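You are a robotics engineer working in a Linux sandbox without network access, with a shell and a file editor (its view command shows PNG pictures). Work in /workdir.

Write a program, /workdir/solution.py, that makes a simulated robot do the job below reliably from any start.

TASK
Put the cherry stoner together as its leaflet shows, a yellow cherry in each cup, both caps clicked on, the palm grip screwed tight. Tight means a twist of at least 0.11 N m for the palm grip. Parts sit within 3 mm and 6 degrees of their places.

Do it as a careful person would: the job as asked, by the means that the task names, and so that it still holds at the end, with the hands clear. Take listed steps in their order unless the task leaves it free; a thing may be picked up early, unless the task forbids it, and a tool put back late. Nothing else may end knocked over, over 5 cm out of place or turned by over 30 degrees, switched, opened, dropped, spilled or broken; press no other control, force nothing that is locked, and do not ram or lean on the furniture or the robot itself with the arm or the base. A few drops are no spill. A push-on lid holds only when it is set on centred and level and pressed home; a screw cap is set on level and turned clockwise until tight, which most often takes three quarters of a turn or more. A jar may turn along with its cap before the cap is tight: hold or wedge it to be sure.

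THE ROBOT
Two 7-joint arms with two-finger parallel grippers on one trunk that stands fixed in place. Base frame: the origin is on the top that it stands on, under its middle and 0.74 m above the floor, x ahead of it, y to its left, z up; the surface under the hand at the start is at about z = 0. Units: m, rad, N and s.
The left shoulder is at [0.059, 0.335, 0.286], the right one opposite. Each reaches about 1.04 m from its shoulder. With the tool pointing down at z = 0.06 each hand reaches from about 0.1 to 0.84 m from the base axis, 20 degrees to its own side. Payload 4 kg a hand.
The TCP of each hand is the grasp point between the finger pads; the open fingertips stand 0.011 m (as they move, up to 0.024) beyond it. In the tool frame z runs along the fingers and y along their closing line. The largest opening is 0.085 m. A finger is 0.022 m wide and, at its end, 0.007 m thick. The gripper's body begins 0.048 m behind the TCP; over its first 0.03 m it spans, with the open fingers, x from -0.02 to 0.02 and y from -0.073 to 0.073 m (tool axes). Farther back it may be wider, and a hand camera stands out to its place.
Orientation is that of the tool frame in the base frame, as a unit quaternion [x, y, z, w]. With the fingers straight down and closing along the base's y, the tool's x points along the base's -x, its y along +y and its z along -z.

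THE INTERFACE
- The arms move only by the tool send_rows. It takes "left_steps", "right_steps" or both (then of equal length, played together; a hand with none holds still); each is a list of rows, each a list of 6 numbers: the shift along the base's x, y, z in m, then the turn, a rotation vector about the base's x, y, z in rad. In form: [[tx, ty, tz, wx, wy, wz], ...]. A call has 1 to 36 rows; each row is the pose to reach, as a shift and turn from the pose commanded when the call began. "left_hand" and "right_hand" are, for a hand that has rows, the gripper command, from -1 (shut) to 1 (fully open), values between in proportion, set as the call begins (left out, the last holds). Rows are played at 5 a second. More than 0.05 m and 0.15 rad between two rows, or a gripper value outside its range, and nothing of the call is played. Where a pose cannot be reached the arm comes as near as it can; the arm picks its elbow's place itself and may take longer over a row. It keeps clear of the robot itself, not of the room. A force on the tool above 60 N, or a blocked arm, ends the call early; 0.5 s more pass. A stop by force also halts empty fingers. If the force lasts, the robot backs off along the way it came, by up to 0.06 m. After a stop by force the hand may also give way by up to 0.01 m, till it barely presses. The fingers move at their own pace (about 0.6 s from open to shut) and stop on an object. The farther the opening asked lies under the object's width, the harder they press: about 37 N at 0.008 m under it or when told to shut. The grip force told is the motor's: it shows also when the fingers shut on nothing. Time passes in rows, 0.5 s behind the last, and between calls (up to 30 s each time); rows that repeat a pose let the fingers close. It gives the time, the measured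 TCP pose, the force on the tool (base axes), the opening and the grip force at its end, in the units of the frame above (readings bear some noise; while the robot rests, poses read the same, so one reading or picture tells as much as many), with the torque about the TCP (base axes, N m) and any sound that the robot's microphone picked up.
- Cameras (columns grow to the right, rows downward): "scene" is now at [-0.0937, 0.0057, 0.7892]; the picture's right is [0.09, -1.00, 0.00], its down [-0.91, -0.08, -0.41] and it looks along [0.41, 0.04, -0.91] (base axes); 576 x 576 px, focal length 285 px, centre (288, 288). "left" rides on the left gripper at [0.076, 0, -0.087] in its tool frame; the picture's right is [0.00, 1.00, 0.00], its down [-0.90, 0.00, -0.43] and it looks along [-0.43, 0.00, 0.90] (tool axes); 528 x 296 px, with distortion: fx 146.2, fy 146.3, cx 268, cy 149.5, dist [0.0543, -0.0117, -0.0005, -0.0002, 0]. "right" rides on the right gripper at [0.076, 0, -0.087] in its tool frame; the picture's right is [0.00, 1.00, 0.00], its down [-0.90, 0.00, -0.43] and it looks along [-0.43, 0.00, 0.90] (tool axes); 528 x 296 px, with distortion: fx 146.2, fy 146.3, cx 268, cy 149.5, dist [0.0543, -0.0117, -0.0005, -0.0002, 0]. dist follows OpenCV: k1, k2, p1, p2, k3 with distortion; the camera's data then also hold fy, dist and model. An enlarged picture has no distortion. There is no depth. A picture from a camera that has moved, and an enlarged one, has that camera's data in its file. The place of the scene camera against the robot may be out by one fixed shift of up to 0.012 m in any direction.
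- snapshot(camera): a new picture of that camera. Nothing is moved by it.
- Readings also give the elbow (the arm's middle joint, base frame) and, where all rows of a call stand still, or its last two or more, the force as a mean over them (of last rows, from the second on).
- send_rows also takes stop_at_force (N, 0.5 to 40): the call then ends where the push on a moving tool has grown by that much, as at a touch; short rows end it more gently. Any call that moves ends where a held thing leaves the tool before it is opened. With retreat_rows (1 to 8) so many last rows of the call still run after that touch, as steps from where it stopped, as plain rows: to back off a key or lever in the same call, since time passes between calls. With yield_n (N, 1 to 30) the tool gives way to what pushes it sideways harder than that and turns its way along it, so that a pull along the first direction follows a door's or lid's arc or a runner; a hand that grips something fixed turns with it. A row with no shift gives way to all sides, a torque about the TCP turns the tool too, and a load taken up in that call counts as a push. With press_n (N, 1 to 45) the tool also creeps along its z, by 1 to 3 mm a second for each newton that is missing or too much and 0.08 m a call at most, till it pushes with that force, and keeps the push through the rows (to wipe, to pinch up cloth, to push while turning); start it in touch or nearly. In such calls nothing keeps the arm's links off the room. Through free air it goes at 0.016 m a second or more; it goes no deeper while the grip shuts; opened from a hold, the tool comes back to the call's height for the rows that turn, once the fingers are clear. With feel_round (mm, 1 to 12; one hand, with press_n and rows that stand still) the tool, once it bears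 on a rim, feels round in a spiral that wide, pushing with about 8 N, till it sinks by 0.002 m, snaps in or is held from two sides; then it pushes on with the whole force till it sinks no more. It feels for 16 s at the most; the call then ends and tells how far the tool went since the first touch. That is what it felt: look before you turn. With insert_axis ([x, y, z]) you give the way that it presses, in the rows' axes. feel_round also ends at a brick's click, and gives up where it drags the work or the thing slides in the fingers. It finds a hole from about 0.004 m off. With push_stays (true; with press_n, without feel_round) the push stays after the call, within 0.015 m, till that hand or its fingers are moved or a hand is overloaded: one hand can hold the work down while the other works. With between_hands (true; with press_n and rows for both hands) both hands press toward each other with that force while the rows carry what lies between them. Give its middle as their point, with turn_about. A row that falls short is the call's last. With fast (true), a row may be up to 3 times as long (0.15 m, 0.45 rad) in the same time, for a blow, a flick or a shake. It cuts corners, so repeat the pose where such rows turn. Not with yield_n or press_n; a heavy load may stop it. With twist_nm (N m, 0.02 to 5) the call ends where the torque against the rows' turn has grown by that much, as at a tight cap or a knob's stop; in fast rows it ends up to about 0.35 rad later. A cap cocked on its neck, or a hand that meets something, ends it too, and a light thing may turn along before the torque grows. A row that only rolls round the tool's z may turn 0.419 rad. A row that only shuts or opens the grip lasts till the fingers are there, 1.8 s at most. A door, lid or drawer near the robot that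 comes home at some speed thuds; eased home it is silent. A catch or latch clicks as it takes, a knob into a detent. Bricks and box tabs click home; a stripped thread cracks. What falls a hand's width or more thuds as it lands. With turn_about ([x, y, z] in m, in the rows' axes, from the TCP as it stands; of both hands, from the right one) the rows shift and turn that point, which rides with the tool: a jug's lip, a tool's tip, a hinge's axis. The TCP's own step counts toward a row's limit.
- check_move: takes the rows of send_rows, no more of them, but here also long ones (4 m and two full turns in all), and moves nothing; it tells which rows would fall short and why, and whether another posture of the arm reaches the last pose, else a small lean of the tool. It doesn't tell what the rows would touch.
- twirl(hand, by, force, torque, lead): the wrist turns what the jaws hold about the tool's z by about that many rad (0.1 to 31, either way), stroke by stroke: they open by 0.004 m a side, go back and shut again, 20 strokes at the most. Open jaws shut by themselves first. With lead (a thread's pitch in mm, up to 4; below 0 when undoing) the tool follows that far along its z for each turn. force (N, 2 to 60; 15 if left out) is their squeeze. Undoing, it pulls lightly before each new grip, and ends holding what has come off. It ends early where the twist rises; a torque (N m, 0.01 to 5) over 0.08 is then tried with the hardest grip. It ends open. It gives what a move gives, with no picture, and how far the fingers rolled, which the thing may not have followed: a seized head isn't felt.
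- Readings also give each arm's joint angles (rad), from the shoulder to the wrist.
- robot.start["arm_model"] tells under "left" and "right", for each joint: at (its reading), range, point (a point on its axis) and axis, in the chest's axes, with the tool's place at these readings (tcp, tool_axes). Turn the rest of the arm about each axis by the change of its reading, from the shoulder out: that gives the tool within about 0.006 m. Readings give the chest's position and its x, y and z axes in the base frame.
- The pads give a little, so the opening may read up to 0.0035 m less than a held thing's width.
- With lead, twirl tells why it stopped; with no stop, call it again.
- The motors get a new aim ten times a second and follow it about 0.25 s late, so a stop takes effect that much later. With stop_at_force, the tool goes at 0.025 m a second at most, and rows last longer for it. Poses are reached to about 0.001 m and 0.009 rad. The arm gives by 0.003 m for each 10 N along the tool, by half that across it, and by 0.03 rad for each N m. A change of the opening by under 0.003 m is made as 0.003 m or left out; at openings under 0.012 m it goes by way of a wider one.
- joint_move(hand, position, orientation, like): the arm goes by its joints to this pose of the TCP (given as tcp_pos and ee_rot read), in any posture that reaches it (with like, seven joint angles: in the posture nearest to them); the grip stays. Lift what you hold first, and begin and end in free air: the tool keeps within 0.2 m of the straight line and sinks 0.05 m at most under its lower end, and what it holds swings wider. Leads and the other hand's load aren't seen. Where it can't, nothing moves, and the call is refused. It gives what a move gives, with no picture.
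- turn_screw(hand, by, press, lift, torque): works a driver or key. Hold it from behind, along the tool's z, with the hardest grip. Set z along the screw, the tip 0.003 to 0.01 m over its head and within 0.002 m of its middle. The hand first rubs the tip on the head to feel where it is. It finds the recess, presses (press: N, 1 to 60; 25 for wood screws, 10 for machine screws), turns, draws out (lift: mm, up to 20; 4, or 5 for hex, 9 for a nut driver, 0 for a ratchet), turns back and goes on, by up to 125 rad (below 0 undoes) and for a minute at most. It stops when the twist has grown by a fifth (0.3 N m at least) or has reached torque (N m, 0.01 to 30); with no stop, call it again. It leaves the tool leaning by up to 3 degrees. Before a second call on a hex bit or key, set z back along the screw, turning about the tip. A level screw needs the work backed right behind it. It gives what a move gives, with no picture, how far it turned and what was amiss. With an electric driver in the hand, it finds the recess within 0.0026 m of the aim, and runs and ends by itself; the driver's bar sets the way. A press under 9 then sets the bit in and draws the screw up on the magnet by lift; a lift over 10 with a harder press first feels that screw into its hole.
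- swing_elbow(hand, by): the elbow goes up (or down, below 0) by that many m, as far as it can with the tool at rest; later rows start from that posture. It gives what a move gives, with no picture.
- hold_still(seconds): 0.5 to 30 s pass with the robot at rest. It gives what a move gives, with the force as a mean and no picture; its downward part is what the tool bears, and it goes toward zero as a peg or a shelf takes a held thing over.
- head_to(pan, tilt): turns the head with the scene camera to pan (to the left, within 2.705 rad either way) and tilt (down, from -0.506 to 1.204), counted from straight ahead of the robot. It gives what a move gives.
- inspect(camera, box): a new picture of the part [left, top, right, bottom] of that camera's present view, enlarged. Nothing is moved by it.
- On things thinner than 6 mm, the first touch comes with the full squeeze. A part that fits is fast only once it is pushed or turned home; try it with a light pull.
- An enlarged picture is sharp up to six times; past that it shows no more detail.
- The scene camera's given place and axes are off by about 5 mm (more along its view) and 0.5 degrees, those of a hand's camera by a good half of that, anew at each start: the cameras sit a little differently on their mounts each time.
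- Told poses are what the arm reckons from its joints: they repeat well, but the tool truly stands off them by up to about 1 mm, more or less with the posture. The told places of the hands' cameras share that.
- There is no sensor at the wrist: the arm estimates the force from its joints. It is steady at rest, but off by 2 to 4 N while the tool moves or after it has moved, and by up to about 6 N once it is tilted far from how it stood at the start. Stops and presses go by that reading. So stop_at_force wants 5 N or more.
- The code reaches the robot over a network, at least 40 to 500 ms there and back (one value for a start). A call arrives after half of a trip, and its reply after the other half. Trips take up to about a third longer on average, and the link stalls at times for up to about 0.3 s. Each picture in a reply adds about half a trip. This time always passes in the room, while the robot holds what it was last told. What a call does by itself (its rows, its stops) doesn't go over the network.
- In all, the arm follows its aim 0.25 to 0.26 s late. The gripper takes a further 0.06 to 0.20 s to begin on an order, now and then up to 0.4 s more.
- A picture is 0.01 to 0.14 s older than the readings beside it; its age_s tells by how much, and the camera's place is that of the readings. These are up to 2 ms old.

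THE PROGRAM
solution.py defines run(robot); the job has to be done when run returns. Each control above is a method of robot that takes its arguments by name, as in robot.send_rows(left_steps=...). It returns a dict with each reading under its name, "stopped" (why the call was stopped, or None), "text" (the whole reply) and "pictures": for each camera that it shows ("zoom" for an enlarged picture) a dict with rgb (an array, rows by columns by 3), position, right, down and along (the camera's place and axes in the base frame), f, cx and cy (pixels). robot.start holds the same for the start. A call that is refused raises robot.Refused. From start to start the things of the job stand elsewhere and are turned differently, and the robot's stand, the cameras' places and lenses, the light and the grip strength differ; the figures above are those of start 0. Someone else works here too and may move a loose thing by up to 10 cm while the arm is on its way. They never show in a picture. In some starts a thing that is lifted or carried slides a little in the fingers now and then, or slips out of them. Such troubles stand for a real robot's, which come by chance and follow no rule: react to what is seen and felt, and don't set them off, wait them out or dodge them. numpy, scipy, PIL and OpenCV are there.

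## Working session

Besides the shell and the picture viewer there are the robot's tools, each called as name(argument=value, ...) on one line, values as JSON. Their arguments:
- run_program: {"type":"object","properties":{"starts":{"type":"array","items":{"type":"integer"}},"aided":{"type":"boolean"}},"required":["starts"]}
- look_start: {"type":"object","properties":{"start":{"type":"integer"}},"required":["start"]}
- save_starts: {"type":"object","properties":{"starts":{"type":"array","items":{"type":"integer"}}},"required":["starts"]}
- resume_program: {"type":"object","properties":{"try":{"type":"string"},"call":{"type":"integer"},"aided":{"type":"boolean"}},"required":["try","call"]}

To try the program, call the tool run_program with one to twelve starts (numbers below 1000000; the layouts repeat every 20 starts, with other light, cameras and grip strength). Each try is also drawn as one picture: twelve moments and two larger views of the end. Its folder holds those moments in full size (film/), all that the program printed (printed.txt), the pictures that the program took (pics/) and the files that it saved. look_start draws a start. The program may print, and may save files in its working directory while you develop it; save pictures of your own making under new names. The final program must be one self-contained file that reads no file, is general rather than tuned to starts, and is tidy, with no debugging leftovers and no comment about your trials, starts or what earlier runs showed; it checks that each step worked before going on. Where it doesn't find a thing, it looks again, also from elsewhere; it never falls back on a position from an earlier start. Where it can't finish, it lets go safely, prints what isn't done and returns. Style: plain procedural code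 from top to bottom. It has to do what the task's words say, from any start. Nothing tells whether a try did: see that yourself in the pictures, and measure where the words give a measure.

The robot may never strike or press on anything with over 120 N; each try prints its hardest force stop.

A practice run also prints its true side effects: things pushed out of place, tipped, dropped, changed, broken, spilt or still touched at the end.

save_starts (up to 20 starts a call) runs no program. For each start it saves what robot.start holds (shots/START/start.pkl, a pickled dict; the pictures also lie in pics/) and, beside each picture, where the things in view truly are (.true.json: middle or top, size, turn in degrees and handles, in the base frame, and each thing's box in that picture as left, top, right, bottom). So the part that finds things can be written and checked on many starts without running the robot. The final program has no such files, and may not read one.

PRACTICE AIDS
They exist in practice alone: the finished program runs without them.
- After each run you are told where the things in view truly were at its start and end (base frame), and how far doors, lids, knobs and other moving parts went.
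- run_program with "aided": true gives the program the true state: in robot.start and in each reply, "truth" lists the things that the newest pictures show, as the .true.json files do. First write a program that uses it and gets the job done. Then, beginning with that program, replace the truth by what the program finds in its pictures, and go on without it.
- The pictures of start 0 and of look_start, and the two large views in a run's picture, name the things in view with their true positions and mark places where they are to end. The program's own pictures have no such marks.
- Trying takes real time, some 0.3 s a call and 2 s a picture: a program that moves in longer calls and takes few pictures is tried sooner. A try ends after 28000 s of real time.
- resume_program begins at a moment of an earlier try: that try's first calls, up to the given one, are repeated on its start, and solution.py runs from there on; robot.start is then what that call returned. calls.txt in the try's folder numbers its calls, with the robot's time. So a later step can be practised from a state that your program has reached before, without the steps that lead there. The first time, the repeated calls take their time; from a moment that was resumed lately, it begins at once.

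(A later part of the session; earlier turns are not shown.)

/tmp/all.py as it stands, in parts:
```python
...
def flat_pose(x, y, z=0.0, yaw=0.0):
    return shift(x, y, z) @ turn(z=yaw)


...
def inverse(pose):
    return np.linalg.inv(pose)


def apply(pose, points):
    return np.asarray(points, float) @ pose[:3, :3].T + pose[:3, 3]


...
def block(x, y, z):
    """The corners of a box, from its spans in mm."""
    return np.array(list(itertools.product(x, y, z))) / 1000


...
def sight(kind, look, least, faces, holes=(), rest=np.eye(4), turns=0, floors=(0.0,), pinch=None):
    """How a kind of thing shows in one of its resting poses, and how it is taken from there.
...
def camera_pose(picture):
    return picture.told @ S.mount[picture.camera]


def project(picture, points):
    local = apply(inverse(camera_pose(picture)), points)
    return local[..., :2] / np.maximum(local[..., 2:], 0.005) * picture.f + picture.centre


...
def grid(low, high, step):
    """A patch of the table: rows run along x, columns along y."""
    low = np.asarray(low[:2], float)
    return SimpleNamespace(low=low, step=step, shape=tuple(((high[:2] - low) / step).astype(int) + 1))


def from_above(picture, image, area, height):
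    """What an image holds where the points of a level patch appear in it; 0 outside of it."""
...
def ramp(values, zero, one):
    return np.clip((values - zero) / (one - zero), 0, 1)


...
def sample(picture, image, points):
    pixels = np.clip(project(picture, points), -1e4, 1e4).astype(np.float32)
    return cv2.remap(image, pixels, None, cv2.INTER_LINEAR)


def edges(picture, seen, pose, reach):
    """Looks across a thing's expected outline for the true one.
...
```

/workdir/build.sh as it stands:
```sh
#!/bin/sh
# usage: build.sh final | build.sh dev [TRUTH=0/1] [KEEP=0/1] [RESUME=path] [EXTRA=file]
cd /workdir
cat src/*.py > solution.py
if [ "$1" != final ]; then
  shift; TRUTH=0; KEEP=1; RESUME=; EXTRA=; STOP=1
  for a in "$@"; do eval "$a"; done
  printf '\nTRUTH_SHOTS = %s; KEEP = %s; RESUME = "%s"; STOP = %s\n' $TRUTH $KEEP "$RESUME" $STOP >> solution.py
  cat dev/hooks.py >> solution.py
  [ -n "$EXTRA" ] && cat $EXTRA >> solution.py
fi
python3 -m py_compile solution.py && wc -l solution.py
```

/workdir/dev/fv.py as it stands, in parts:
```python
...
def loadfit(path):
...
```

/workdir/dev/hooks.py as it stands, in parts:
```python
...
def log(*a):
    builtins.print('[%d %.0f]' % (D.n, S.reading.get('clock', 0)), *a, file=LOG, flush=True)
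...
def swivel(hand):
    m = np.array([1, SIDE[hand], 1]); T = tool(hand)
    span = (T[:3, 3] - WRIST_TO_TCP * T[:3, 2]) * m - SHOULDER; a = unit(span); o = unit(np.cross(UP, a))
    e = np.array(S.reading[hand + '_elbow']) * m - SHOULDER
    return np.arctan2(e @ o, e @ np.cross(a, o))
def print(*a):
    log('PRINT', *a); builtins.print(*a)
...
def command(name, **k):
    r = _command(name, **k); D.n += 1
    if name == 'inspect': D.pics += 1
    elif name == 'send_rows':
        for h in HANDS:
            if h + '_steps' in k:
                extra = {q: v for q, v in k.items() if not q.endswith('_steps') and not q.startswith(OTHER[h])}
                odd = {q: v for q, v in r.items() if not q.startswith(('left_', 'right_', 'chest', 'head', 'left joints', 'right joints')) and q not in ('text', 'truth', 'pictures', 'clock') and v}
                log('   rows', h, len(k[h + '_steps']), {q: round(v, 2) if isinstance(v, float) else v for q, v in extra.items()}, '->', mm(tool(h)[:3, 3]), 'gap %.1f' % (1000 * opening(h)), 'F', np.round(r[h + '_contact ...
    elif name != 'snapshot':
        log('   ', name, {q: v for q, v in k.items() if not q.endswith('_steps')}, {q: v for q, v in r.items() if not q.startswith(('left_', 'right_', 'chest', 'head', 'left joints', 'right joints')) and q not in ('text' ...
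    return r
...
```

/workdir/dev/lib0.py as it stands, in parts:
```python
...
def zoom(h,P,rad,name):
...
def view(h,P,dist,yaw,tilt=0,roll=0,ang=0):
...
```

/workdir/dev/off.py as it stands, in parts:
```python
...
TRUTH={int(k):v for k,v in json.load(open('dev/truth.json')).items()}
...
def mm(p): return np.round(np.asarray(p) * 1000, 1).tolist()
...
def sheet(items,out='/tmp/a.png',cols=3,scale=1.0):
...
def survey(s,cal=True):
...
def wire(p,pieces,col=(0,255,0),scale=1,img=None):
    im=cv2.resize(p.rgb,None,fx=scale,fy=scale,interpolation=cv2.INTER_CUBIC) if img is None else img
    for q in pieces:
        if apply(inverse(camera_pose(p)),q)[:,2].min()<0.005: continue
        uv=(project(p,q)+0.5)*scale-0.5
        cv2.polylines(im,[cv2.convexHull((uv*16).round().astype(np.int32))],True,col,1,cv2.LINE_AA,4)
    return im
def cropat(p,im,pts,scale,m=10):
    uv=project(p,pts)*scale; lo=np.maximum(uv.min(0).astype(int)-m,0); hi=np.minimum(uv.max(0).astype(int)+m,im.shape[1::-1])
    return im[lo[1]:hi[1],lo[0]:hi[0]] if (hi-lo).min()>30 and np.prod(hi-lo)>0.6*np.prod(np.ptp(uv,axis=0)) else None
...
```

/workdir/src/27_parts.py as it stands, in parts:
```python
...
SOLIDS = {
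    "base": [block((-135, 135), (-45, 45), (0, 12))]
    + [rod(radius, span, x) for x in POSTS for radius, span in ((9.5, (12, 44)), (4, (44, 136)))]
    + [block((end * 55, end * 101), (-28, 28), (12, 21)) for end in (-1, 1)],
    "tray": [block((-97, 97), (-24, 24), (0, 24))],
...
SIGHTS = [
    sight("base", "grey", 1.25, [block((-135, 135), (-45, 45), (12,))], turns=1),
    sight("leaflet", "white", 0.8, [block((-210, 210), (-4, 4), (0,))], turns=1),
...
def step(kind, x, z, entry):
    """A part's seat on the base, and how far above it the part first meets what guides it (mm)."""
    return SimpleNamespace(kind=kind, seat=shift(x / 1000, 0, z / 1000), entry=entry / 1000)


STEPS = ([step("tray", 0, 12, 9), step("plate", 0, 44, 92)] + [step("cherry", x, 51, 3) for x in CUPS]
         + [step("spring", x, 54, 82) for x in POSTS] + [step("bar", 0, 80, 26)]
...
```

View /tmp/a.png

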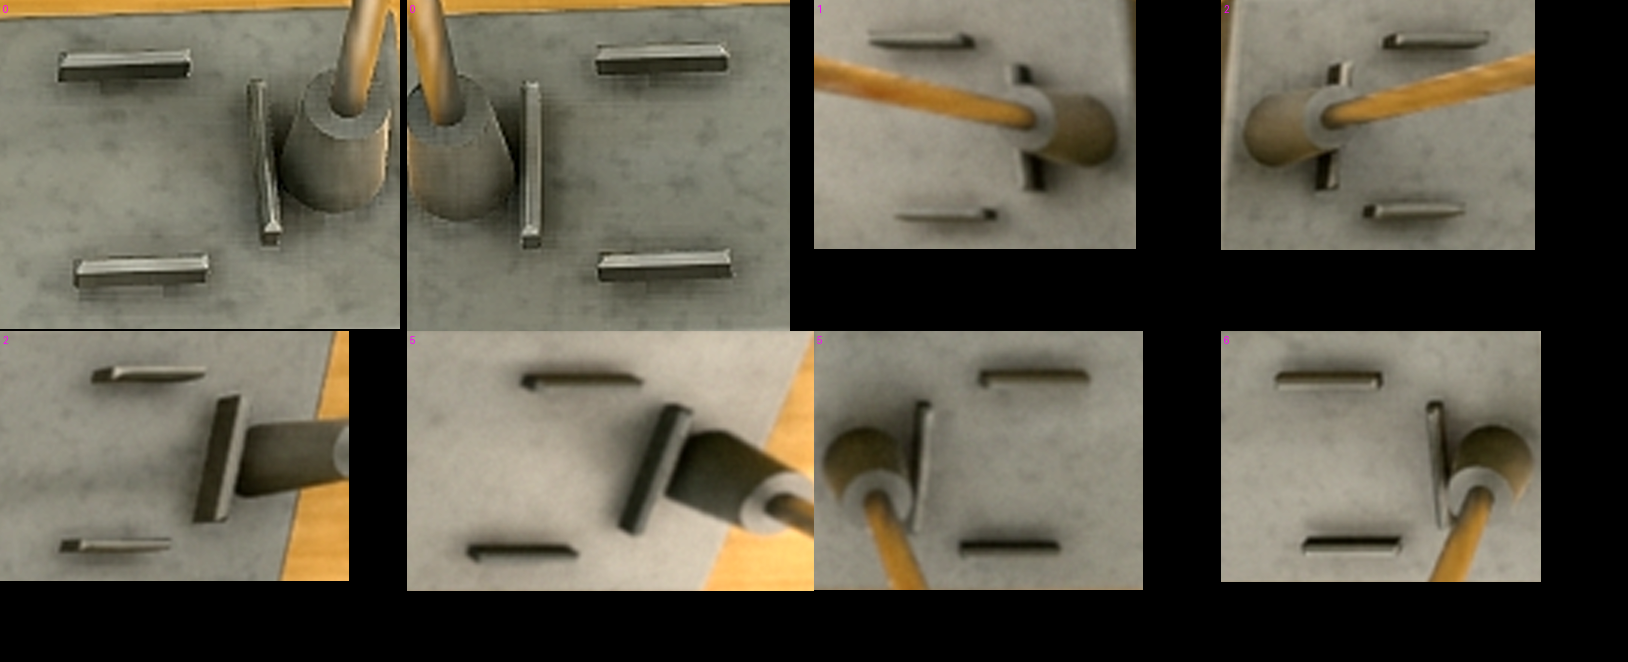

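```bash
cd /workdir && cat > /tmp/t.py <<'EOF'
exec(open('/workdir/dev/fv.py').read().split("if __name__")[0])
d=loadfit('runs/013_start7/fit0051.pkl'); c=d['after'][:2,3]; items=[]
for z in (0.012,0.017,0.022):
    A=grid(c-[.05,.14],c+[.05,.14],0.0002); im=np.zeros(A.shape+(3,),np.float32)
    for p in d['pictures'][::-1]:
        w=from_above(p,np.ones(p.clear.shape),A,z)>.99; im[w]=from_above(p,p.rgb,A,z)[w]
    im=np.clip(im*1.5,0,255).astype(np.uint8).copy()
    cv2.rectangle(im,(700-485,250-120),(700+485,250+120),(255,0,0),1)
    items.append((z,im[60:-60]))
sheet(items,cols=1)
EOF
python3 /tmp/t.py; python3 - <<'EOF'
from PIL import Image
import glob
fs=sorted(glob.glob('/workdir/runs/002_start0/pics/*zoom.png'))
ims=[Image.open(f) for f in fs]
M=Image.new('RGB',(1600,400*((len(ims)+3)//4)))
for k,i in enumerate(ims): M.paste(i.resize((400,int(400*i.height/i.width))),(k%4*400,k//4*400))
M.save('/tmp/b.png'); print(len(ims))
EOF
```

```text
8
```

View /tmp/a.png

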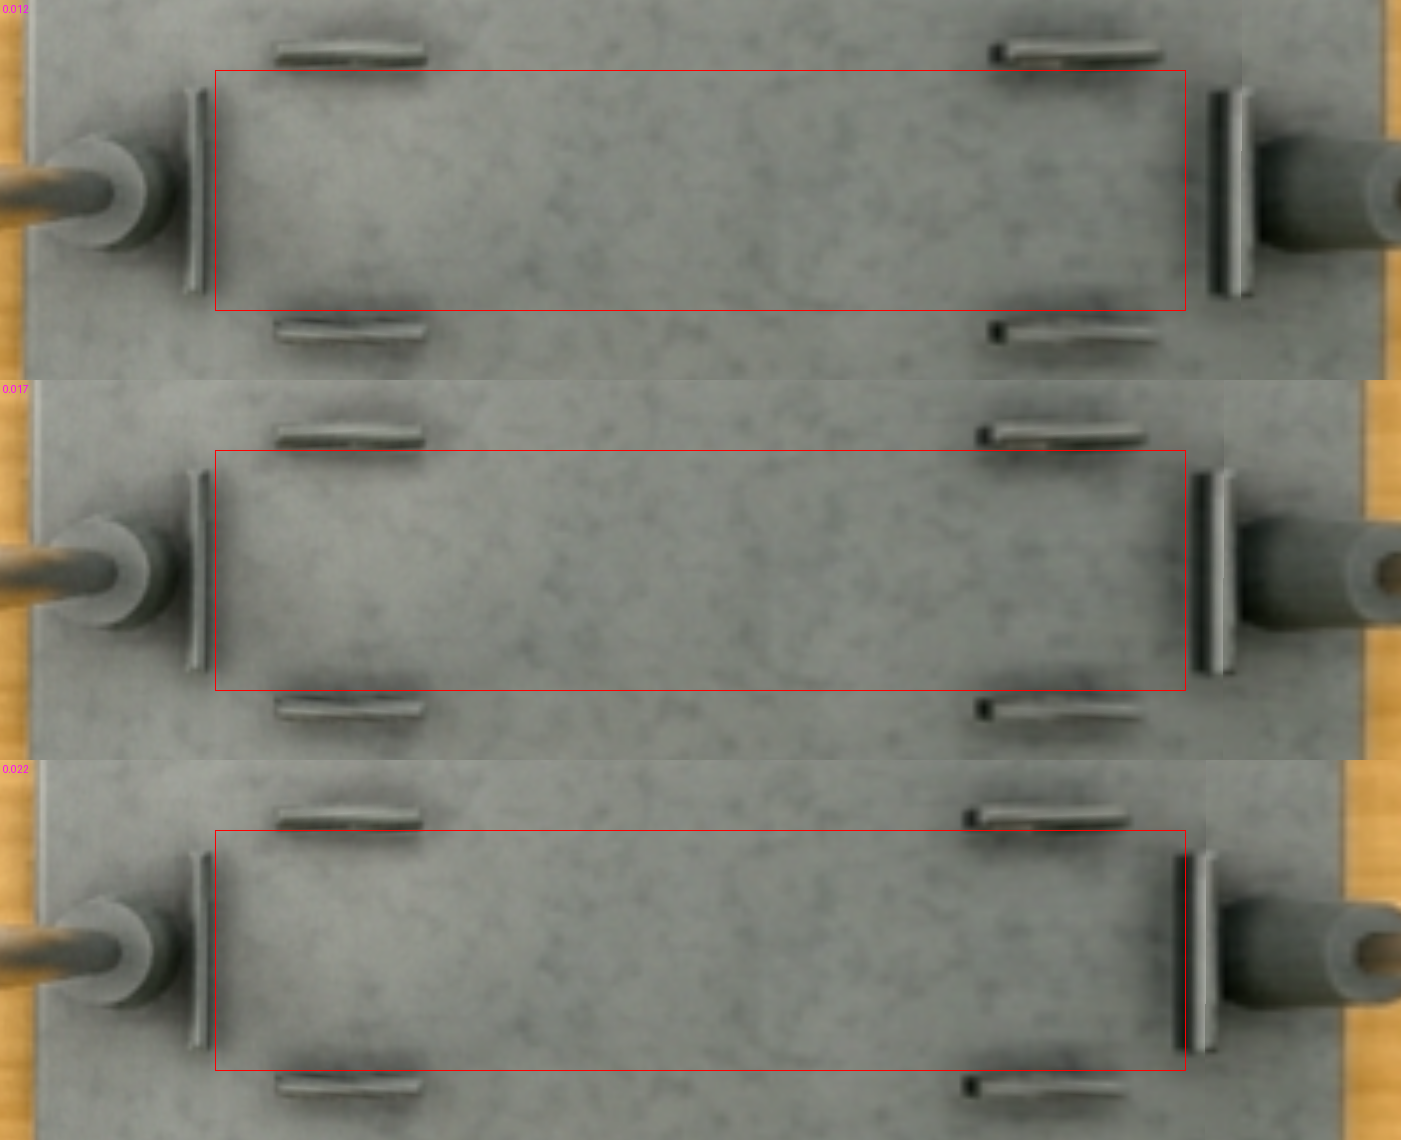

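View /tmp/b.png

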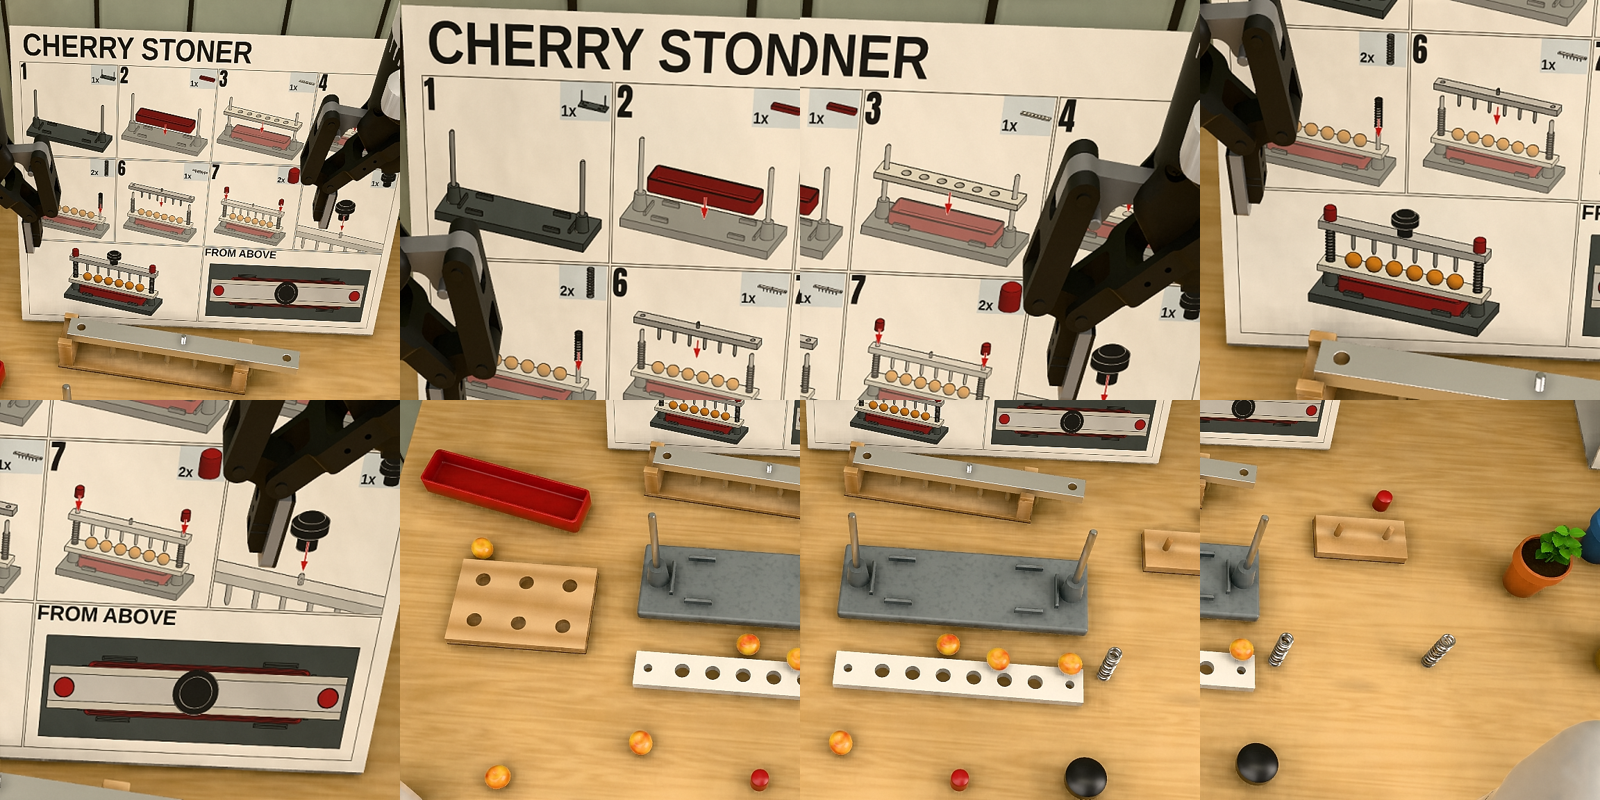

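```bash
cd /workdir && cat > /tmp/t.py <<'EOF'
exec(open('/workdir/dev/off.py').read())
items=[]
for s in (27,25):
    V=survey(s); base=flat_pose(.358,-.02,0,np.pi/2)
    for i,v in enumerate(V):
        for p in v:
            for end,side in itertools.product((-1,1),(-1,1)):
                pts=apply(base,block((end*115,end*138),(side*25,side*48),(0,20)))
                uv=project(p,pts)
                eye=apply(inverse(base),camera_pose(p)[:3,3])
                if (uv.min(0)>0).all() and (uv.max(0)<p.rgb.shape[1::-1]).all() and np.ptp(uv,axis=0).max()>48 and (eye[0]*end>0.17 or eye[1]*side>0.12) and sample(p,p.clear.view(np.uint8),pts[None]).all():
                    im=wire(p,[apply(base,block((-133,133),(-44,44),(z,))) for z in (0,17)],scale=5)
                    c=cropat(p,im,pts,5)
                    if c is not None: items.append((i,c))
print(len(items)); sheet(items[:12],cols=4)
EOF
python3 /tmp/t.py
```

```text
5
```

View /tmp/a.png

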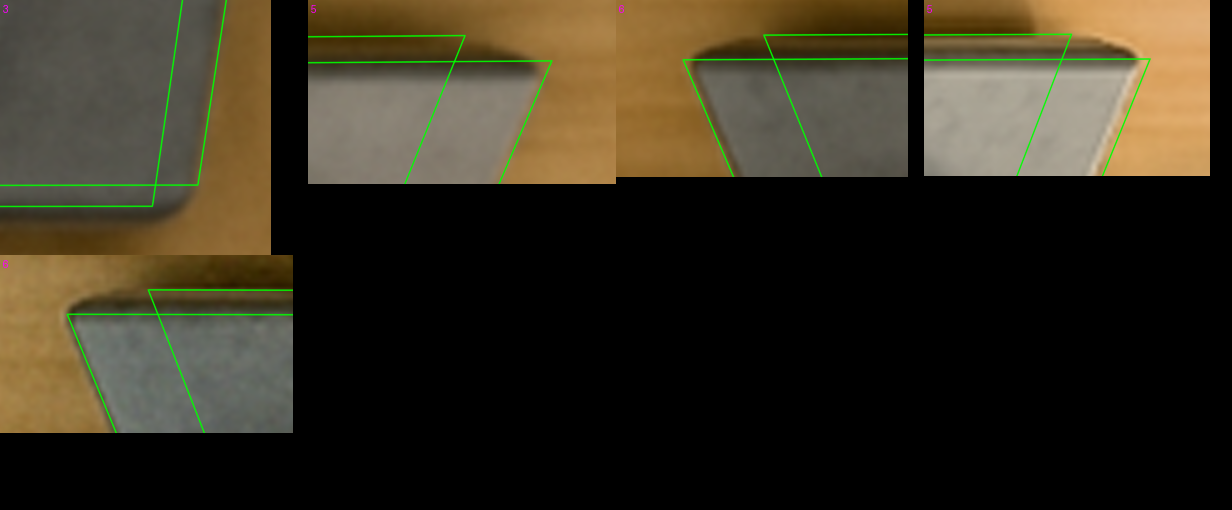

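```bash
cd /workdir && cat > /tmp/t.py <<'EOF'
exec(open('/workdir/dev/off.py').read())
print({tuple(t['size']) for L in TRUTH.values() for t in L if t['kind']=='base'}, [(k,t['centre'][:2],t['yaw']) for k,L in TRUTH.items() for t in L if t['kind']=='base'][:20])
for s in (27,25,22,30,29,33):
    P=sum(survey(s),[]); t=[t for t in TRUTH[s%20] if t['kind']=='base']
    if not t: continue
    pose=flat_pose(*t[0]['centre'][:2],0,np.radians(t[0]['yaw'])); T=pose
    v=np.array([134,44.5,5,17.])
    for it in range(5):
        seen=sight('base','grey',1,[block((-v[0],v[0]),(-v[1],v[1]),v[2:])],turns=1)
        rows=[];b=[];w=[]
        for p in P:
            if p.camera=='scene': continue
            E=edges(p,seen,pose,0.003 if it<2 else .002)
            if not len(E): continue
            q=apply(inverse(pose),E[:,:3]); n=E[:,3:6]@pose[:3,:3]
            onx=np.abs(np.abs(q[:,0])*1000-v[0])<.01; ony=np.abs(np.abs(q[:,1])*1000-v[1])<.01
            lo=np.abs(q[:,2]*1000-v[2])<.01; hi=np.abs(q[:,2]*1000-v[3])<.01
            rows.append(np.column_stack([n[:,0]*np.sign(q[:,0])*onx,n[:,1]*np.sign(q[:,1])*ony,n[:,2]*lo,n[:,2]*hi,n[:,0],n[:,1],np.cross(q,n)[:,2]])); b.append(E[:,6]*1000); w.append(ramp(E[:,7],.1,.5))
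        A=np.vstack(rows);b=np.concatenate(b);w=np.concatenate(w); x=np.zeros(7)
        for _ in range(5):
            W=w/(1+((b-A@x)/.5)**2); x=np.linalg.solve(A.T*W@A+1e-3*np.eye(7),A.T*W@b)
        v+=x[:4]; pose=pose@flat_pose(x[4]/1000,x[5]/1000,0,x[6]/1000)
    print(s,v.round(2),'off',mm(pose[:3,3]-T[:3,3]),'res',np.median(np.abs(b-A@x)).round(2))
EOF
python3 /tmp/t.py
```

```text
{(0.27, 0.09, 0.136)} [(2, [0.358, -0.02], -90.0), (3, [0.358, -0.02], -90.0), (4, [0.358, -0.02], -90.0), (6, [0.358, 0.18], -90.0), (7, [0.358, -0.02], -90.0), (8, [0.358, -0.02], -90.0), (9, [0.358, 0.08], -90.0), (10, [0.358, 0.18], -90.0), (14, [0.358, -0.02], -90.0), (16, [0.358, -0.02], -90.0), (17, [0.358, -0.02], -90.0)]
27 [135.71  44.35  14.59  14.37] off [-0.9, -0.3, 0.0] res 0.16
22 [135.69  44.54  14.51  14.58] off [0.0, 0.1, 0.0] res 0.16
30 [135.59  44.49  14.19  14.34] off [-1.3, -1.5, 0.0] res 0.16
29 [135.75  44.26  11.48  13.35] off [-1.2, -1.3, 0.0] res 0.17
```

```bash
cd /workdir && python3 - <<'EOF'
p='src/27_parts.py'; s=open(p).read()
s=s.replace('"base": [block((-135, 135), (-45, 45), (0, 12))]','"base": [block((-135, 135), (-45, 45), (0, 17))]')
s=s.replace('((9.5, (12, 44))','((9.5, (17, 44))').replace('(-28, 28), (12, 21))','(-28, 28), (17, 23))')
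s=s.replace('[block((-135, 135), (-45, 45), (12,))]','[block((-135, 135), (-45, 45), (14.5,))]')
s=s.replace('step("tray", 0, 12, 9)','step("tray", 0, 17, 6)')
open(p,'w').write(s)
p='dev/hooks.py'; s=open(p).read()
s=s.replace("                log('   rows'","                odd = {q[:40]: (v[:12] + '..' + v[v.find(':'):][:32] if q == 'stopped' else str(v)[:80]) for q, v in odd.items()}\n                log('   rows'")
s=s.replace("'sw %.2f' % swivel(h), ","('sw %.2f' % swivel(h)) if not -0.1 < swivel(h) < 0.7 else '', ").replace("{q: round(v, 2) if isinstance(v, float) else v for q, v in extra.items()}","' '.join('%s=%s' % (q.replace('stop_at_force', 'stop').replace(h + '_', ''), round(v, 2) if isinstance(v, float) else v) for q, v in extra.items())")
open(p,'w').write(s)
EOF
./build.sh dev TRUTH=1 RESUME=/workdir/runs/012_start7/state0048.pkl
```

```text
1468 solution.py
```

resume_program(try="012_start7", call=48, aided=true)

```text
start 7: the program ran to its end; ended at 585 s after 472 calls; force stops 0; side effects: none; picture: runs/014_start7/film.png
truly, at the start (base frame, m): stone tray middle [0.479, 0.259, 0.012], turned 90.0 degrees; cup plate middle [0.253, -0.02, 0.005], turned -90.0 degrees; yellow cherry middle [0.413, 0.204, 0.012], turned -179.0 degrees; yellow cherry middle [0.286, 0.055, 0.012], turned 4.0 degrees; yellow cherry middle [0.193, -0.054, 0.012], turned 171.0 degrees; yellow cherry middle [0.143, 0.09, 0.012], turned 125.0 degrees; yellow cherry middle [0.29, 0.35, 0.012], turned 160.0 degrees; yellow cherry middle [0.177, -0.009, 0.012], turned -131.0 degrees; return spring middle [0.174, -0.275, 0.028], turned -155.0 degrees; return spring middle [0.214, -0.336, 0.028], turned 169.0 degrees; punch bar middle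 [0.497, 0.011, 0.037], turned -94.0 degrees; post cap middle [0.501, -0.208, 0.01], turned 125.0 degrees; post cap middle [0.281, -0.264, 0.01], turned -104.0 degrees; palm grip middle [0.216, -0.197, 0.017], turned -33.0 degrees; cherry stoner leaflet middle [0.647, -0.02, 0.133], turned -90.0 degrees; stoner base middle [0.358, -0.02, 0.068], turned -90.0 degrees
truly, at the end (base frame, m): stone tray middle [0.357, -0.02, 0.029], turned 90.0 degrees; cup plate middle [0.358, -0.021, 0.049], turned -90.0 degrees; yellow cherry middle [0.358, -0.101, 0.063], turned -72.0 degrees; yellow cherry middle [0.358, -0.069, 0.063], turned -72.0 degrees; yellow cherry middle [0.358, -0.005, 0.063], turned -37.0 degrees; yellow cherry middle [0.358, 0.027, 0.063], turned 17.0 degrees; yellow cherry middle [0.358, 0.059, 0.063], turned 147.0 degrees; yellow cherry middle [0.358, -0.037, 0.063], turned -177.0 degrees; return spring middle [0.358, -0.135, 0.082], turned -126.0 degrees; return spring middle [0.358, 0.095, 0.082], turned 110.0 degrees; punch bar middle [0.358, -0.02, 0.107], turned -90.0 degrees; post cap middle [0.358, -0.136, 0.134], turned 168.0 degrees; post cap middle [0.358, 0.096, 0.134], turned 75.0 degrees; palm grip middle [0.358, -0.02, 0.14], turned 36.0 degrees; blue chive pot middle [0.438, -0.535, 0.057], turned -90.0 degrees; orange basil pot middle [0.388, -0.445, 0.046], turned -90.0 degrees
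```

```bash
cd /workdir; grep -v "rows" $(ls -d runs/* | tail -1)/log.txt | cut -c1-200 | sed 's/ pics to / /; s/, /,/g' | head -100
```

```text
[48 29] WORK tray [0.0,0.0,17.0]
[48 29]  plan tray 0.0s ('left','cost 0.37',(0,0,0),'gap',66.0,'from',[480.3,260.3,0.0],'to',[356.8,-20.2,17.0])
[52 34]   confirm base match 0.95 moved [0.8,1.1,0.0] turned [0.0,0.0,0.0] (2 #2) TRUE-belief [0.4,-0.9,-0.0] tilt 0 dyaw 0.1
[57 40]   confirm tray match 0.93 moved [-1.0,-0.5,-0.0] turned [-0.0,-0.0,0.1] (2 #4) TRUE-belief [-0.3,-0.8,-0.0] tilt 0 dyaw 0.3
[61 44]   confirm tray match 0.93 moved [-0.2,0.0,-0.0] turned [-0.0,-0.0,-0.0] (2 #6) TRUE-belief [-0.1,-0.8,-0.0] tilt 0 dyaw 0.3
[68 53]   load tray match 0.91 moved [-0.1,-0.2,1.8] turned [-0.2,0.0,-0.2] (3 #9) TRUE-belief [0.8,-0.5,-1.6] tilt 0 dyaw 0.3
[70 53]   confirm FAILED base match 0.00 moved [0.0,0.0,0.0] turned [0.0,0.0,0.0] (2 #11)
[72 53]   confirm base match 0.84 moved [-1.3,0.2,-0.0] turned [-0.0,-0.0,-0.2] (1 #12) TRUE-belief [1.7,-1.1,-0.0] tilt 0 dyaw 0.2
[77 60]   load tray match 0.91 moved [0.1,-0.3,-0.8] turned [-0.1,0.0,-0.1] (3 #15) TRUE-belief [0.5,-0.7,-0.5] tilt 0 dyaw 0.4
[80 60]   confirm base match 0.95 moved [-0.3,-0.0,-0.0] turned [-0.0,0.0,0.2] (2 #17) TRUE-belief [0.7,-0.9,-0.0] tilt 0 dyaw -0.1
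[88 67]   sits_right True tray match 0.80 moved [-0.1,-0.4,1.6] turned [-0.4,0.1,0.0] (3 #20) TRUE-belief [-0.3,-0.9,-0.0] tilt 0 dyaw -0.1
[88 67] WORK plate [0.0,0.0,44.0]
[88 67]  plan plate 0.0s ('right','cost 0.42',(0,0,0),'gap',56.0,'from',[252.6,-19.5,-0.0],'to',[357.3,-19.1,44.0])
[93 78]   confirm base match 0.94 moved [-0.1,-1.5,0.0] turned [-0.0,0.0,-0.2] (2 #22) TRUE-belief [0.8,0.6,-0.0] tilt 0 dyaw 0.1
[98 82]   confirm plate match 0.98 moved [0.1,-1.1,0.0] turned [-0.0,0.0,-0.0] (2 #24) TRUE-belief [0.3,0.6,-0.0] tilt 0 dyaw 0.1
[102 85]   confirm plate match 0.97 moved [-0.0,0.2,0.0] turned [-0.0,0.0,-0.0] (2 #26) TRUE-belief [0.3,0.4,-0.0] tilt 0 dyaw 0.2
[109 93]   load plate match 0.82 moved [-0.0,0.6,1.1] turned [0.1,-0.0,-0.3] (3 #29) TRUE-belief [-0.4,-0.2,-1.1] tilt 0 dyaw 0.4
[111 93]   confirm FAILED base match 0.00 moved [0.0,0.0,0.0] turned [0.0,0.0,0.0] (2 #31)
[113 93]   confirm base match 0.84 moved [-1.1,0.7,-0.0] turned [-0.0,-0.0,-0.1] (1 #32) TRUE-belief [1.9,-0.1,-0.0] tilt 0 dyaw 0.2
[118 96]   load plate match 0.82 moved [-0.1,-0.3,0.4] turned [0.0,-0.0,0.1] (3 #35) TRUE-belief [0.7,-0.5,-1.4] tilt 0 dyaw -0.1
[120 96]   confirm FAILED base match 0.00 moved [0.0,0.0,0.0] turned [0.0,0.0,0.0] (2 #37)
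[122 96]   confirm base match 0.90 moved [-1.0,0.8,-0.0] turned [-0.0,-0.0,-0.1] (1 #38) TRUE-belief [1.8,-0.2,-0.0] tilt 0 dyaw 0.2
[128 99]   load plate match 0.82 moved [0.1,0.2,-0.1] turned [-0.0,-0.0,-0.0] (3 #41) TRUE-belief [0.7,-0.7,-0.6] tilt 0 dyaw -0.1
[135 108]   sits_right True plate match 0.80 moved [0.2,0.3,0.7] turned [-0.1,-0.3,0.2] (3 #44) TRUE-belief [0.8,-0.4,-0.0] tilt 0 dyaw 0.1
[135 108] WORK cherry [-80.0,0.0,51.0]
[135 108]  plan cherry 0.0s ('left','cost 0.41',(0,0,0),'gap',42.0,'from',[412.8,204.9,0.0],'to',[357.0,-100.6,51.0])
[139 119]   confirm cherry match 0.82 moved [-0.1,0.0,0.0] turned [-0.0,0.0,0.0] (1 #45) TRUE-belief [0.4,-1.0,-0.0] tilt 0 dyaw 1.0
[142 122]   confirm cherry match 0.82 moved [-0.3,0.1,-0.0] turned [-0.0,0.0,-0.0] (1 #46) TRUE-belief [0.7,-1.1,-0.0] tilt 0 dyaw 1.0
[149 135]   load cherry match 0.64 moved [-0.2,0.8,0.1] turned [-0.0,-0.0,0.0] (2 #48) TRUE-belief [0.6,-1.2,-0.2] tilt 1 dyaw 1.4
[152 135]   confirm base match 0.94 moved [0.5,0.5,-0.0] turned [0.0,0.0,0.1] (2 #50) TRUE-belief [0.3,0.1,-0.0] tilt 0 dyaw 0.1
[156 138]   load cherry match 0.43 moved [-0.3,0.1,0.0] turned [0.0,0.0,0.0] (2 #52) TRUE-belief [0.6,-1.2,0.3] tilt 1 dyaw 0.9
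[159 138]   confirm base match 0.91 moved [-0.0,-0.3,-0.0] turned [0.0,-0.0,-0.1] (2 #54) TRUE-belief [0.4,0.3,-0.0] tilt 0 dyaw 0.1
[166 145]   sits_right True cherry match 0.81 moved [0.4,0.5,1.2] turned [-0.0,-0.0,-0.0] (2 #56) TRUE-belief [0.5,-0.7,-0.0] tilt 5 dyaw 18.1
[166 145] WORK cherry [-48.0,0.0,51.0]
[166 145]  plan cherry 0.0s ('left','cost 0.34',(0,0,0),'gap',42.0,'from',[285.8,55.4,-0.0],'to',[357.5,-68.3,51.0])
[169 149]   confirm cherry match 0.82 moved [-0.3,0.6,-0.0] turned [-0.0,-0.0,0.0] (1 #57) TRUE-belief [0.5,-1.0,0.0] tilt 0 dyaw 4.0
[172 153]   confirm cherry match 0.78 moved [-0.5,0.1,-0.0] turned [-0.0,0.0,0.0] (1 #58) TRUE-belief [1.0,-1.1,0.0] tilt 0 dyaw 4.0
[178 162]   load cherry match 0.56 moved [-0.0,0.9,-0.1] turned [0.0,-0.0,0.0] (2 #60) TRUE-belief [-0.3,-1.1,0.3] tilt 2 dyaw 4.0
[181 162]   confirm base match 0.95 moved [0.2,0.9,0.0] turned [0.0,0.0,0.0] (2 #62) TRUE-belief [0.1,-0.6,-0.0] tilt 0 dyaw 0.1
[185 165]   load cherry match 0.56 moved [0.1,-0.1,0.3] turned [0.0,-0.0,0.0] (2 #64) TRUE-belief [1.1,-0.3,-0.7] tilt 2 dyaw 4.0
[188 165]   confirm base match 0.90 moved [-0.2,-0.2,-0.0] turned [0.0,-0.0,0.0] (2 #66) TRUE-belief [0.4,-0.4,-0.0] tilt 0 dyaw 0.1
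[195 172]   sits_right True cherry match 0.84 moved [0.3,-0.2,1.3] turned [-0.0,-0.0,-0.0] (2 #68) TRUE-belief [0.4,-1.4,-0.0] tilt 1 dyaw 18.1
[195 172] WORK cherry [-16.0,0.0,51.0]
[195 172]  plan cherry 0.0s ('left','cost 0.37',(0,0,0),'gap',42.0,'from',[176.5,-8.1,-0.0],'to',[357.6,-35.6,51.0])
[198 176]   confirm cherry match 0.82 moved [0.6,0.5,0.0] turned [-0.0,0.0,-0.0] (1 #69) TRUE-belief [-0.1,-1.4,0.0] tilt 0 dyaw 49.0
[201 179]   confirm cherry match 0.82 moved [0.1,0.1,-0.0] turned [0.0,-0.0,0.0] (1 #70) TRUE-belief [-0.2,-1.4,0.0] tilt 0 dyaw 49.0
[207 187]   load cherry match 0.42 moved [0.4,1.3,-2.0] turned [0.0,-0.0,-0.0] (2 #72) TRUE-belief [-0.3,-1.8,1.4] tilt 2 dyaw 79.0
[210 187]   confirm base match 0.96 moved [0.1,0.0,0.0] turned [0.0,0.0,0.0] (2 #74) TRUE-belief [0.2,-0.4,-0.0] tilt 0 dyaw 0.0
[214 190]   load cherry match 0.40 moved [-0.4,1.5,-1.4] turned [0.0,0.0,0.0] (2 #76) TRUE-belief [0.5,-3.8,3.8] tilt 2 dyaw 79.0
[217 190]   confirm base match 0.94 moved [-0.3,0.1,-0.0] turned [0.0,0.0,-0.0] (2 #78) TRUE-belief [0.5,-0.5,-0.0] tilt 0 dyaw 0.1
[224 197]   sits_right True cherry match 0.85 moved [0.2,-0.2,0.7] turned [-0.0,0.0,0.0] (2 #80) TRUE-belief [0.5,-1.5,-0.0] tilt 14 dyaw -86.9
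[224 197] WORK cherry [16.0,0.0,51.0]
[224 197]  plan cherry 0.0s ('left','cost 0.37',(0,0,0),'gap',42.0,'from',[192.1,-54.2,-0.0],'to',[357.5,-3.5,51.0])
[227 203]   confirm cherry match 0.82 moved [1.1,0.7,0.0] turned [0.0,-0.0,0.0] (1 #81) TRUE-belief [-0.2,-0.6,0.0] tilt 0 dyaw -9.0
[230 207]   confirm cherry match 0.82 moved [0.0,-0.0,-0.0] turned [0.0,0.0,-0.0] (1 #82) TRUE-belief [-0.2,-0.5,0.0] tilt 0 dyaw -9.0
[236 218]   load cherry match 0.57 moved [-0.4,2.0,-1.3] turned [0.0,-0.0,0.0] (2 #84) TRUE-belief [0.7,-1.5,1.1] tilt 2 dyaw 37.0
[239 218]   confirm base match 0.97 moved [0.1,0.6,0.0] turned [-0.0,0.0,0.1] (2 #86) TRUE-belief [0.4,-1.1,-0.0] tilt 0 dyaw 0.0
[243 221]   load cherry match 0.41 moved [-0.3,1.4,-1.6] turned [0.0,-0.0,0.0] (2 #88) TRUE-belief [0.6,-2.7,2.8] tilt 2 dyaw 37.0
[246 221]   confirm base match 0.96 moved [-0.2,1.3,-0.0] turned [-0.0,-0.0,-0.0] (2 #90) TRUE-belief [0.6,-2.4,-0.0] tilt 0 dyaw 0.0
[253 228]   sits_right True cherry match 0.86 moved [-0.1,-2.3,1.1] turned [-0.0,0.0,-0.0] (2 #92) TRUE-belief [0.6,-3.4,-0.0] tilt 4 dyaw 53.0
[253 228] WORK cherry [48.0,0.0,51.0]
[253 228]  plan cherry 0.0s ('right','cost 0.53',(0,0,0),'gap',42.0,'from',[141.9,91.0,-0.0],'to',[357.4,30.4,51.0])
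[257 241]   confirm cherry match 0.82 moved [0.0,-1.8,0.0] turned [0.0,-0.0,-0.0] (1 #93) TRUE-belief [1.1,0.8,0.0] tilt 0 dyaw -55.0
[260 245]   confirm cherry match 0.82 moved [-0.2,0.3,-0.0] turned [-0.0,-0.0,0.0] (1 #94) TRUE-belief [1.3,0.5,0.0] tilt 0 dyaw -55.0
[266 254]   load cherry match 0.46 moved [0.2,-1.6,0.2] turned [-0.0,-0.0,0.0] (2 #96) TRUE-belief [-0.5,1.7,-0.5] tilt 1 dyaw -55.2
[269 254]   confirm base match 0.93 moved [-0.3,-2.9,0.0] turned [-0.0,0.0,-0.2] (2 #98) TRUE-belief [1.0,0.4,-0.0] tilt 0 dyaw 0.2
[273 258]   load cherry match 0.43 moved [-0.1,-0.3,-1.2] turned [0.0,0.0,0.0] (2 #100) TRUE-belief [-0.3,1.8,0.2] tilt 1 dyaw -54.8
[276 258]   confirm base match 0.85 moved [0.1,0.2,-0.0] turned [-0.0,-0.0,-0.0] (2 #102) TRUE-belief [0.9,0.2,-0.0] tilt 0 dyaw 0.2
[283 265]   sits_right True cherry match 0.85 moved [0.1,-0.5,1.1] turned [0.0,0.0,-0.0] (2 #104) TRUE-belief [0.7,-0.8,-0.0] tilt 12 dyaw -72.8
[283 265] WORK cherry [80.0,0.0,51.0]
[283 265]  plan cherry 0.1s ('right','cost 0.95',(0,12,0),'gap',42.0,'from',[290.0,350.8,0.0],'to',[357.4,59.8,51.0])
[287 273]   confirm cherry match 0.82 moved [-0.4,-1.9,0.0] turned [-0.0,0.0,0.0] (1 #105) TRUE-belief [0.4,1.1,-0.0] tilt 0 dyaw -20.0
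[290 276]   confirm cherry match 0.82 moved [-0.3,0.1,-0.0] turned [0.0,0.0,0.0] (1 #106) TRUE-belief [0.7,1.0,-0.0] tilt 0 dyaw -20.0
[297 287]   load cherry match 0.33 moved [-0.1,-0.8,-0.3] turned [-0.0,-0.0,0.0] (2 #108) TRUE-belief [0.7,1.1,0.6] tilt 12 dyaw 70.4
[300 287]   confirm base match 0.94 moved [0.1,-0.3,-0.0] turned [-0.0,-0.0,-0.0] (2 #110) TRUE-belief [0.8,0.5,-0.0] tilt 0 dyaw 0.2
[304 291]   load cherry match 0.32 moved [-0.4,-0.8,-1.0] turned [0.0,0.0,-0.0] (2 #112) TRUE-belief [0.7,2.8,1.1] tilt 12 dyaw 70.4
[307 291]   confirm base match 0.92 moved [-0.1,0.3,-0.0] turned [-0.0,-0.0,0.0] (2 #114) TRUE-belief [0.9,0.2,-0.0] tilt 0 dyaw 0.2
[314 298]   sits_right True cherry match 0.80 moved [0.0,-0.8,1.3] turned [0.0,0.0,-0.0] (2 #116) TRUE-belief [0.5,-0.8,-0.0] tilt 4 dyaw 57.2
[314 298] WORK spring [-115.0,0.0,54.0]
[314 298]  plan spring 0.1s ('left','cost 0.80',(0,0,0),'gap',32.0,'from',[172.7,-274.9,-0.0],'to',[356.7,-135.2,54.0])
[319 320]   confirm spring match 0.77 moved [1.5,0.7,-0.0] turned [-0.0,0.0,-0.0] (1 #117) TRUE-belief [-0.2,-0.8,0.0] tilt 0 dyaw 25.0
[322 324]   confirm spring match 0.69 moved [-0.5,0.4,-0.0] turned [-0.0,0.0,0.0] (1 #118) TRUE-belief [0.3,-1.2,0.0] tilt 0 dyaw 25.0
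[329 336]   load spring match 0.76 moved [0.2,-0.0,0.5] turned [-0.0,0.5,0.0] (2 #120) TRUE-belief [-0.0,0.1,-0.6] tilt 0 dyaw 54.3
[332 336]   confirm base match 0.97 moved [1.2,1.6,0.0] turned [0.0,-0.0,0.2] (2 #122) TRUE-belief [-0.3,-1.4,-0.0] tilt 0 dyaw 0.1
[336 339]   load spring match 0.69 moved [-0.2,0.0,-0.5] turned [-0.0,0.4,0.0] (2 #124) TRUE-belief [0.5,-0.6,-0.2] tilt 1 dyaw 54.9
[339 339]   confirm base match 0.97 moved [-0.1,-0.0,0.0] turned [0.0,-0.0,-0.0] (2 #126) TRUE-belief [-0.3,-1.4,-0.0] tilt 0 dyaw 0.1
[344 342]   load spring match 0.78 moved [0.3,-0.0,0.3] turned [-0.0,0.3,-0.0] (2 #128) TRUE-belief [-0.1,-0.3,-0.2] tilt 1 dyaw 55.0
[350 350]   sits_right True spring match 0.58 moved [0.2,-0.5,-0.3] turned [-0.0,-0.0,-0.0] (2 #130) TRUE-belief [-0.1,-1.4,-0.0] tilt 0 dyaw -35.9
[350 350] WORK spring [115.0,0.0,54.0]
[350 350]  plan spring 0.0s ('left','cost 0.77',(0,-12,0),'gap',32.0,'from',[212.8,-336.2,-0.0],'to',[358.5,96.4,54.0])
[354 356]   confirm spring match 0.78 moved [1.0,1.2,-0.0] turned [-0.0,0.0,0.0] (1 #131) TRUE-belief [0.1,-1.0,0.0] tilt 0 dyaw -11.0
[357 360]   confirm spring match 0.87 moved [-0.1,-0.1,-0.0] turned [-0.0,0.0,0.0] (1 #132) TRUE-belief [0.2,-0.8,0.0] tilt 0 dyaw -11.0
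[363 368]   load spring match 0.67 moved [-0.9,0.7,0.7] turned [0.2,0.5,0.0] (2 #134) TRUE-belief [-0.6,-0.9,-0.4] tilt 0 dyaw -55.9
[366 368]   confirm base match 0.95 moved [-0.6,-0.5,0.0] turned [-0.0,-0.0,0.0] (2 #136) TRUE-belief [0.3,-0.9,-0.0] tilt 0 dyaw 0.1
[370 370]   load spring match 0.80 moved [0.1,0.2,0.1] turned [0.3,1.0,0.0] (2 #138) TRUE-belief [-0.1,-0.1,0.5] tilt 1 dyaw -55.9
[373 370]   confirm base match 0.96 moved [-0.1,-0.4,0.0] turned [-0.0,-0.0,0.0] (2 #140) TRUE-belief [0.4,-0.5,-0.0] tilt 0 dyaw 0.1
[378 373]   load spring match 0.76 moved [0.2,0.2,0.5] turned [0.2,0.6,0.0] (2 #142) TRUE-belief [-0.3,-0.8,-0.9] tilt 2 dyaw -55.9
[384 382]   sits_right True spring match 0.77 moved [-0.0,0.7,0.1] turned [-0.0,0.0,-0.0] (2 #144) TRUE-belief [0.2,-0.5,-0.0] tilt 0 dyaw 20.1
[384 382] WORK bar [0.0,0.0,80.0]
[384 382]  plan bar 0.0s ('left','cost 0.36',(0,0,0),'gap',42.0,'from',[496.9,11.4,9.0],'to',[357.6,-19.5,80.0])
```

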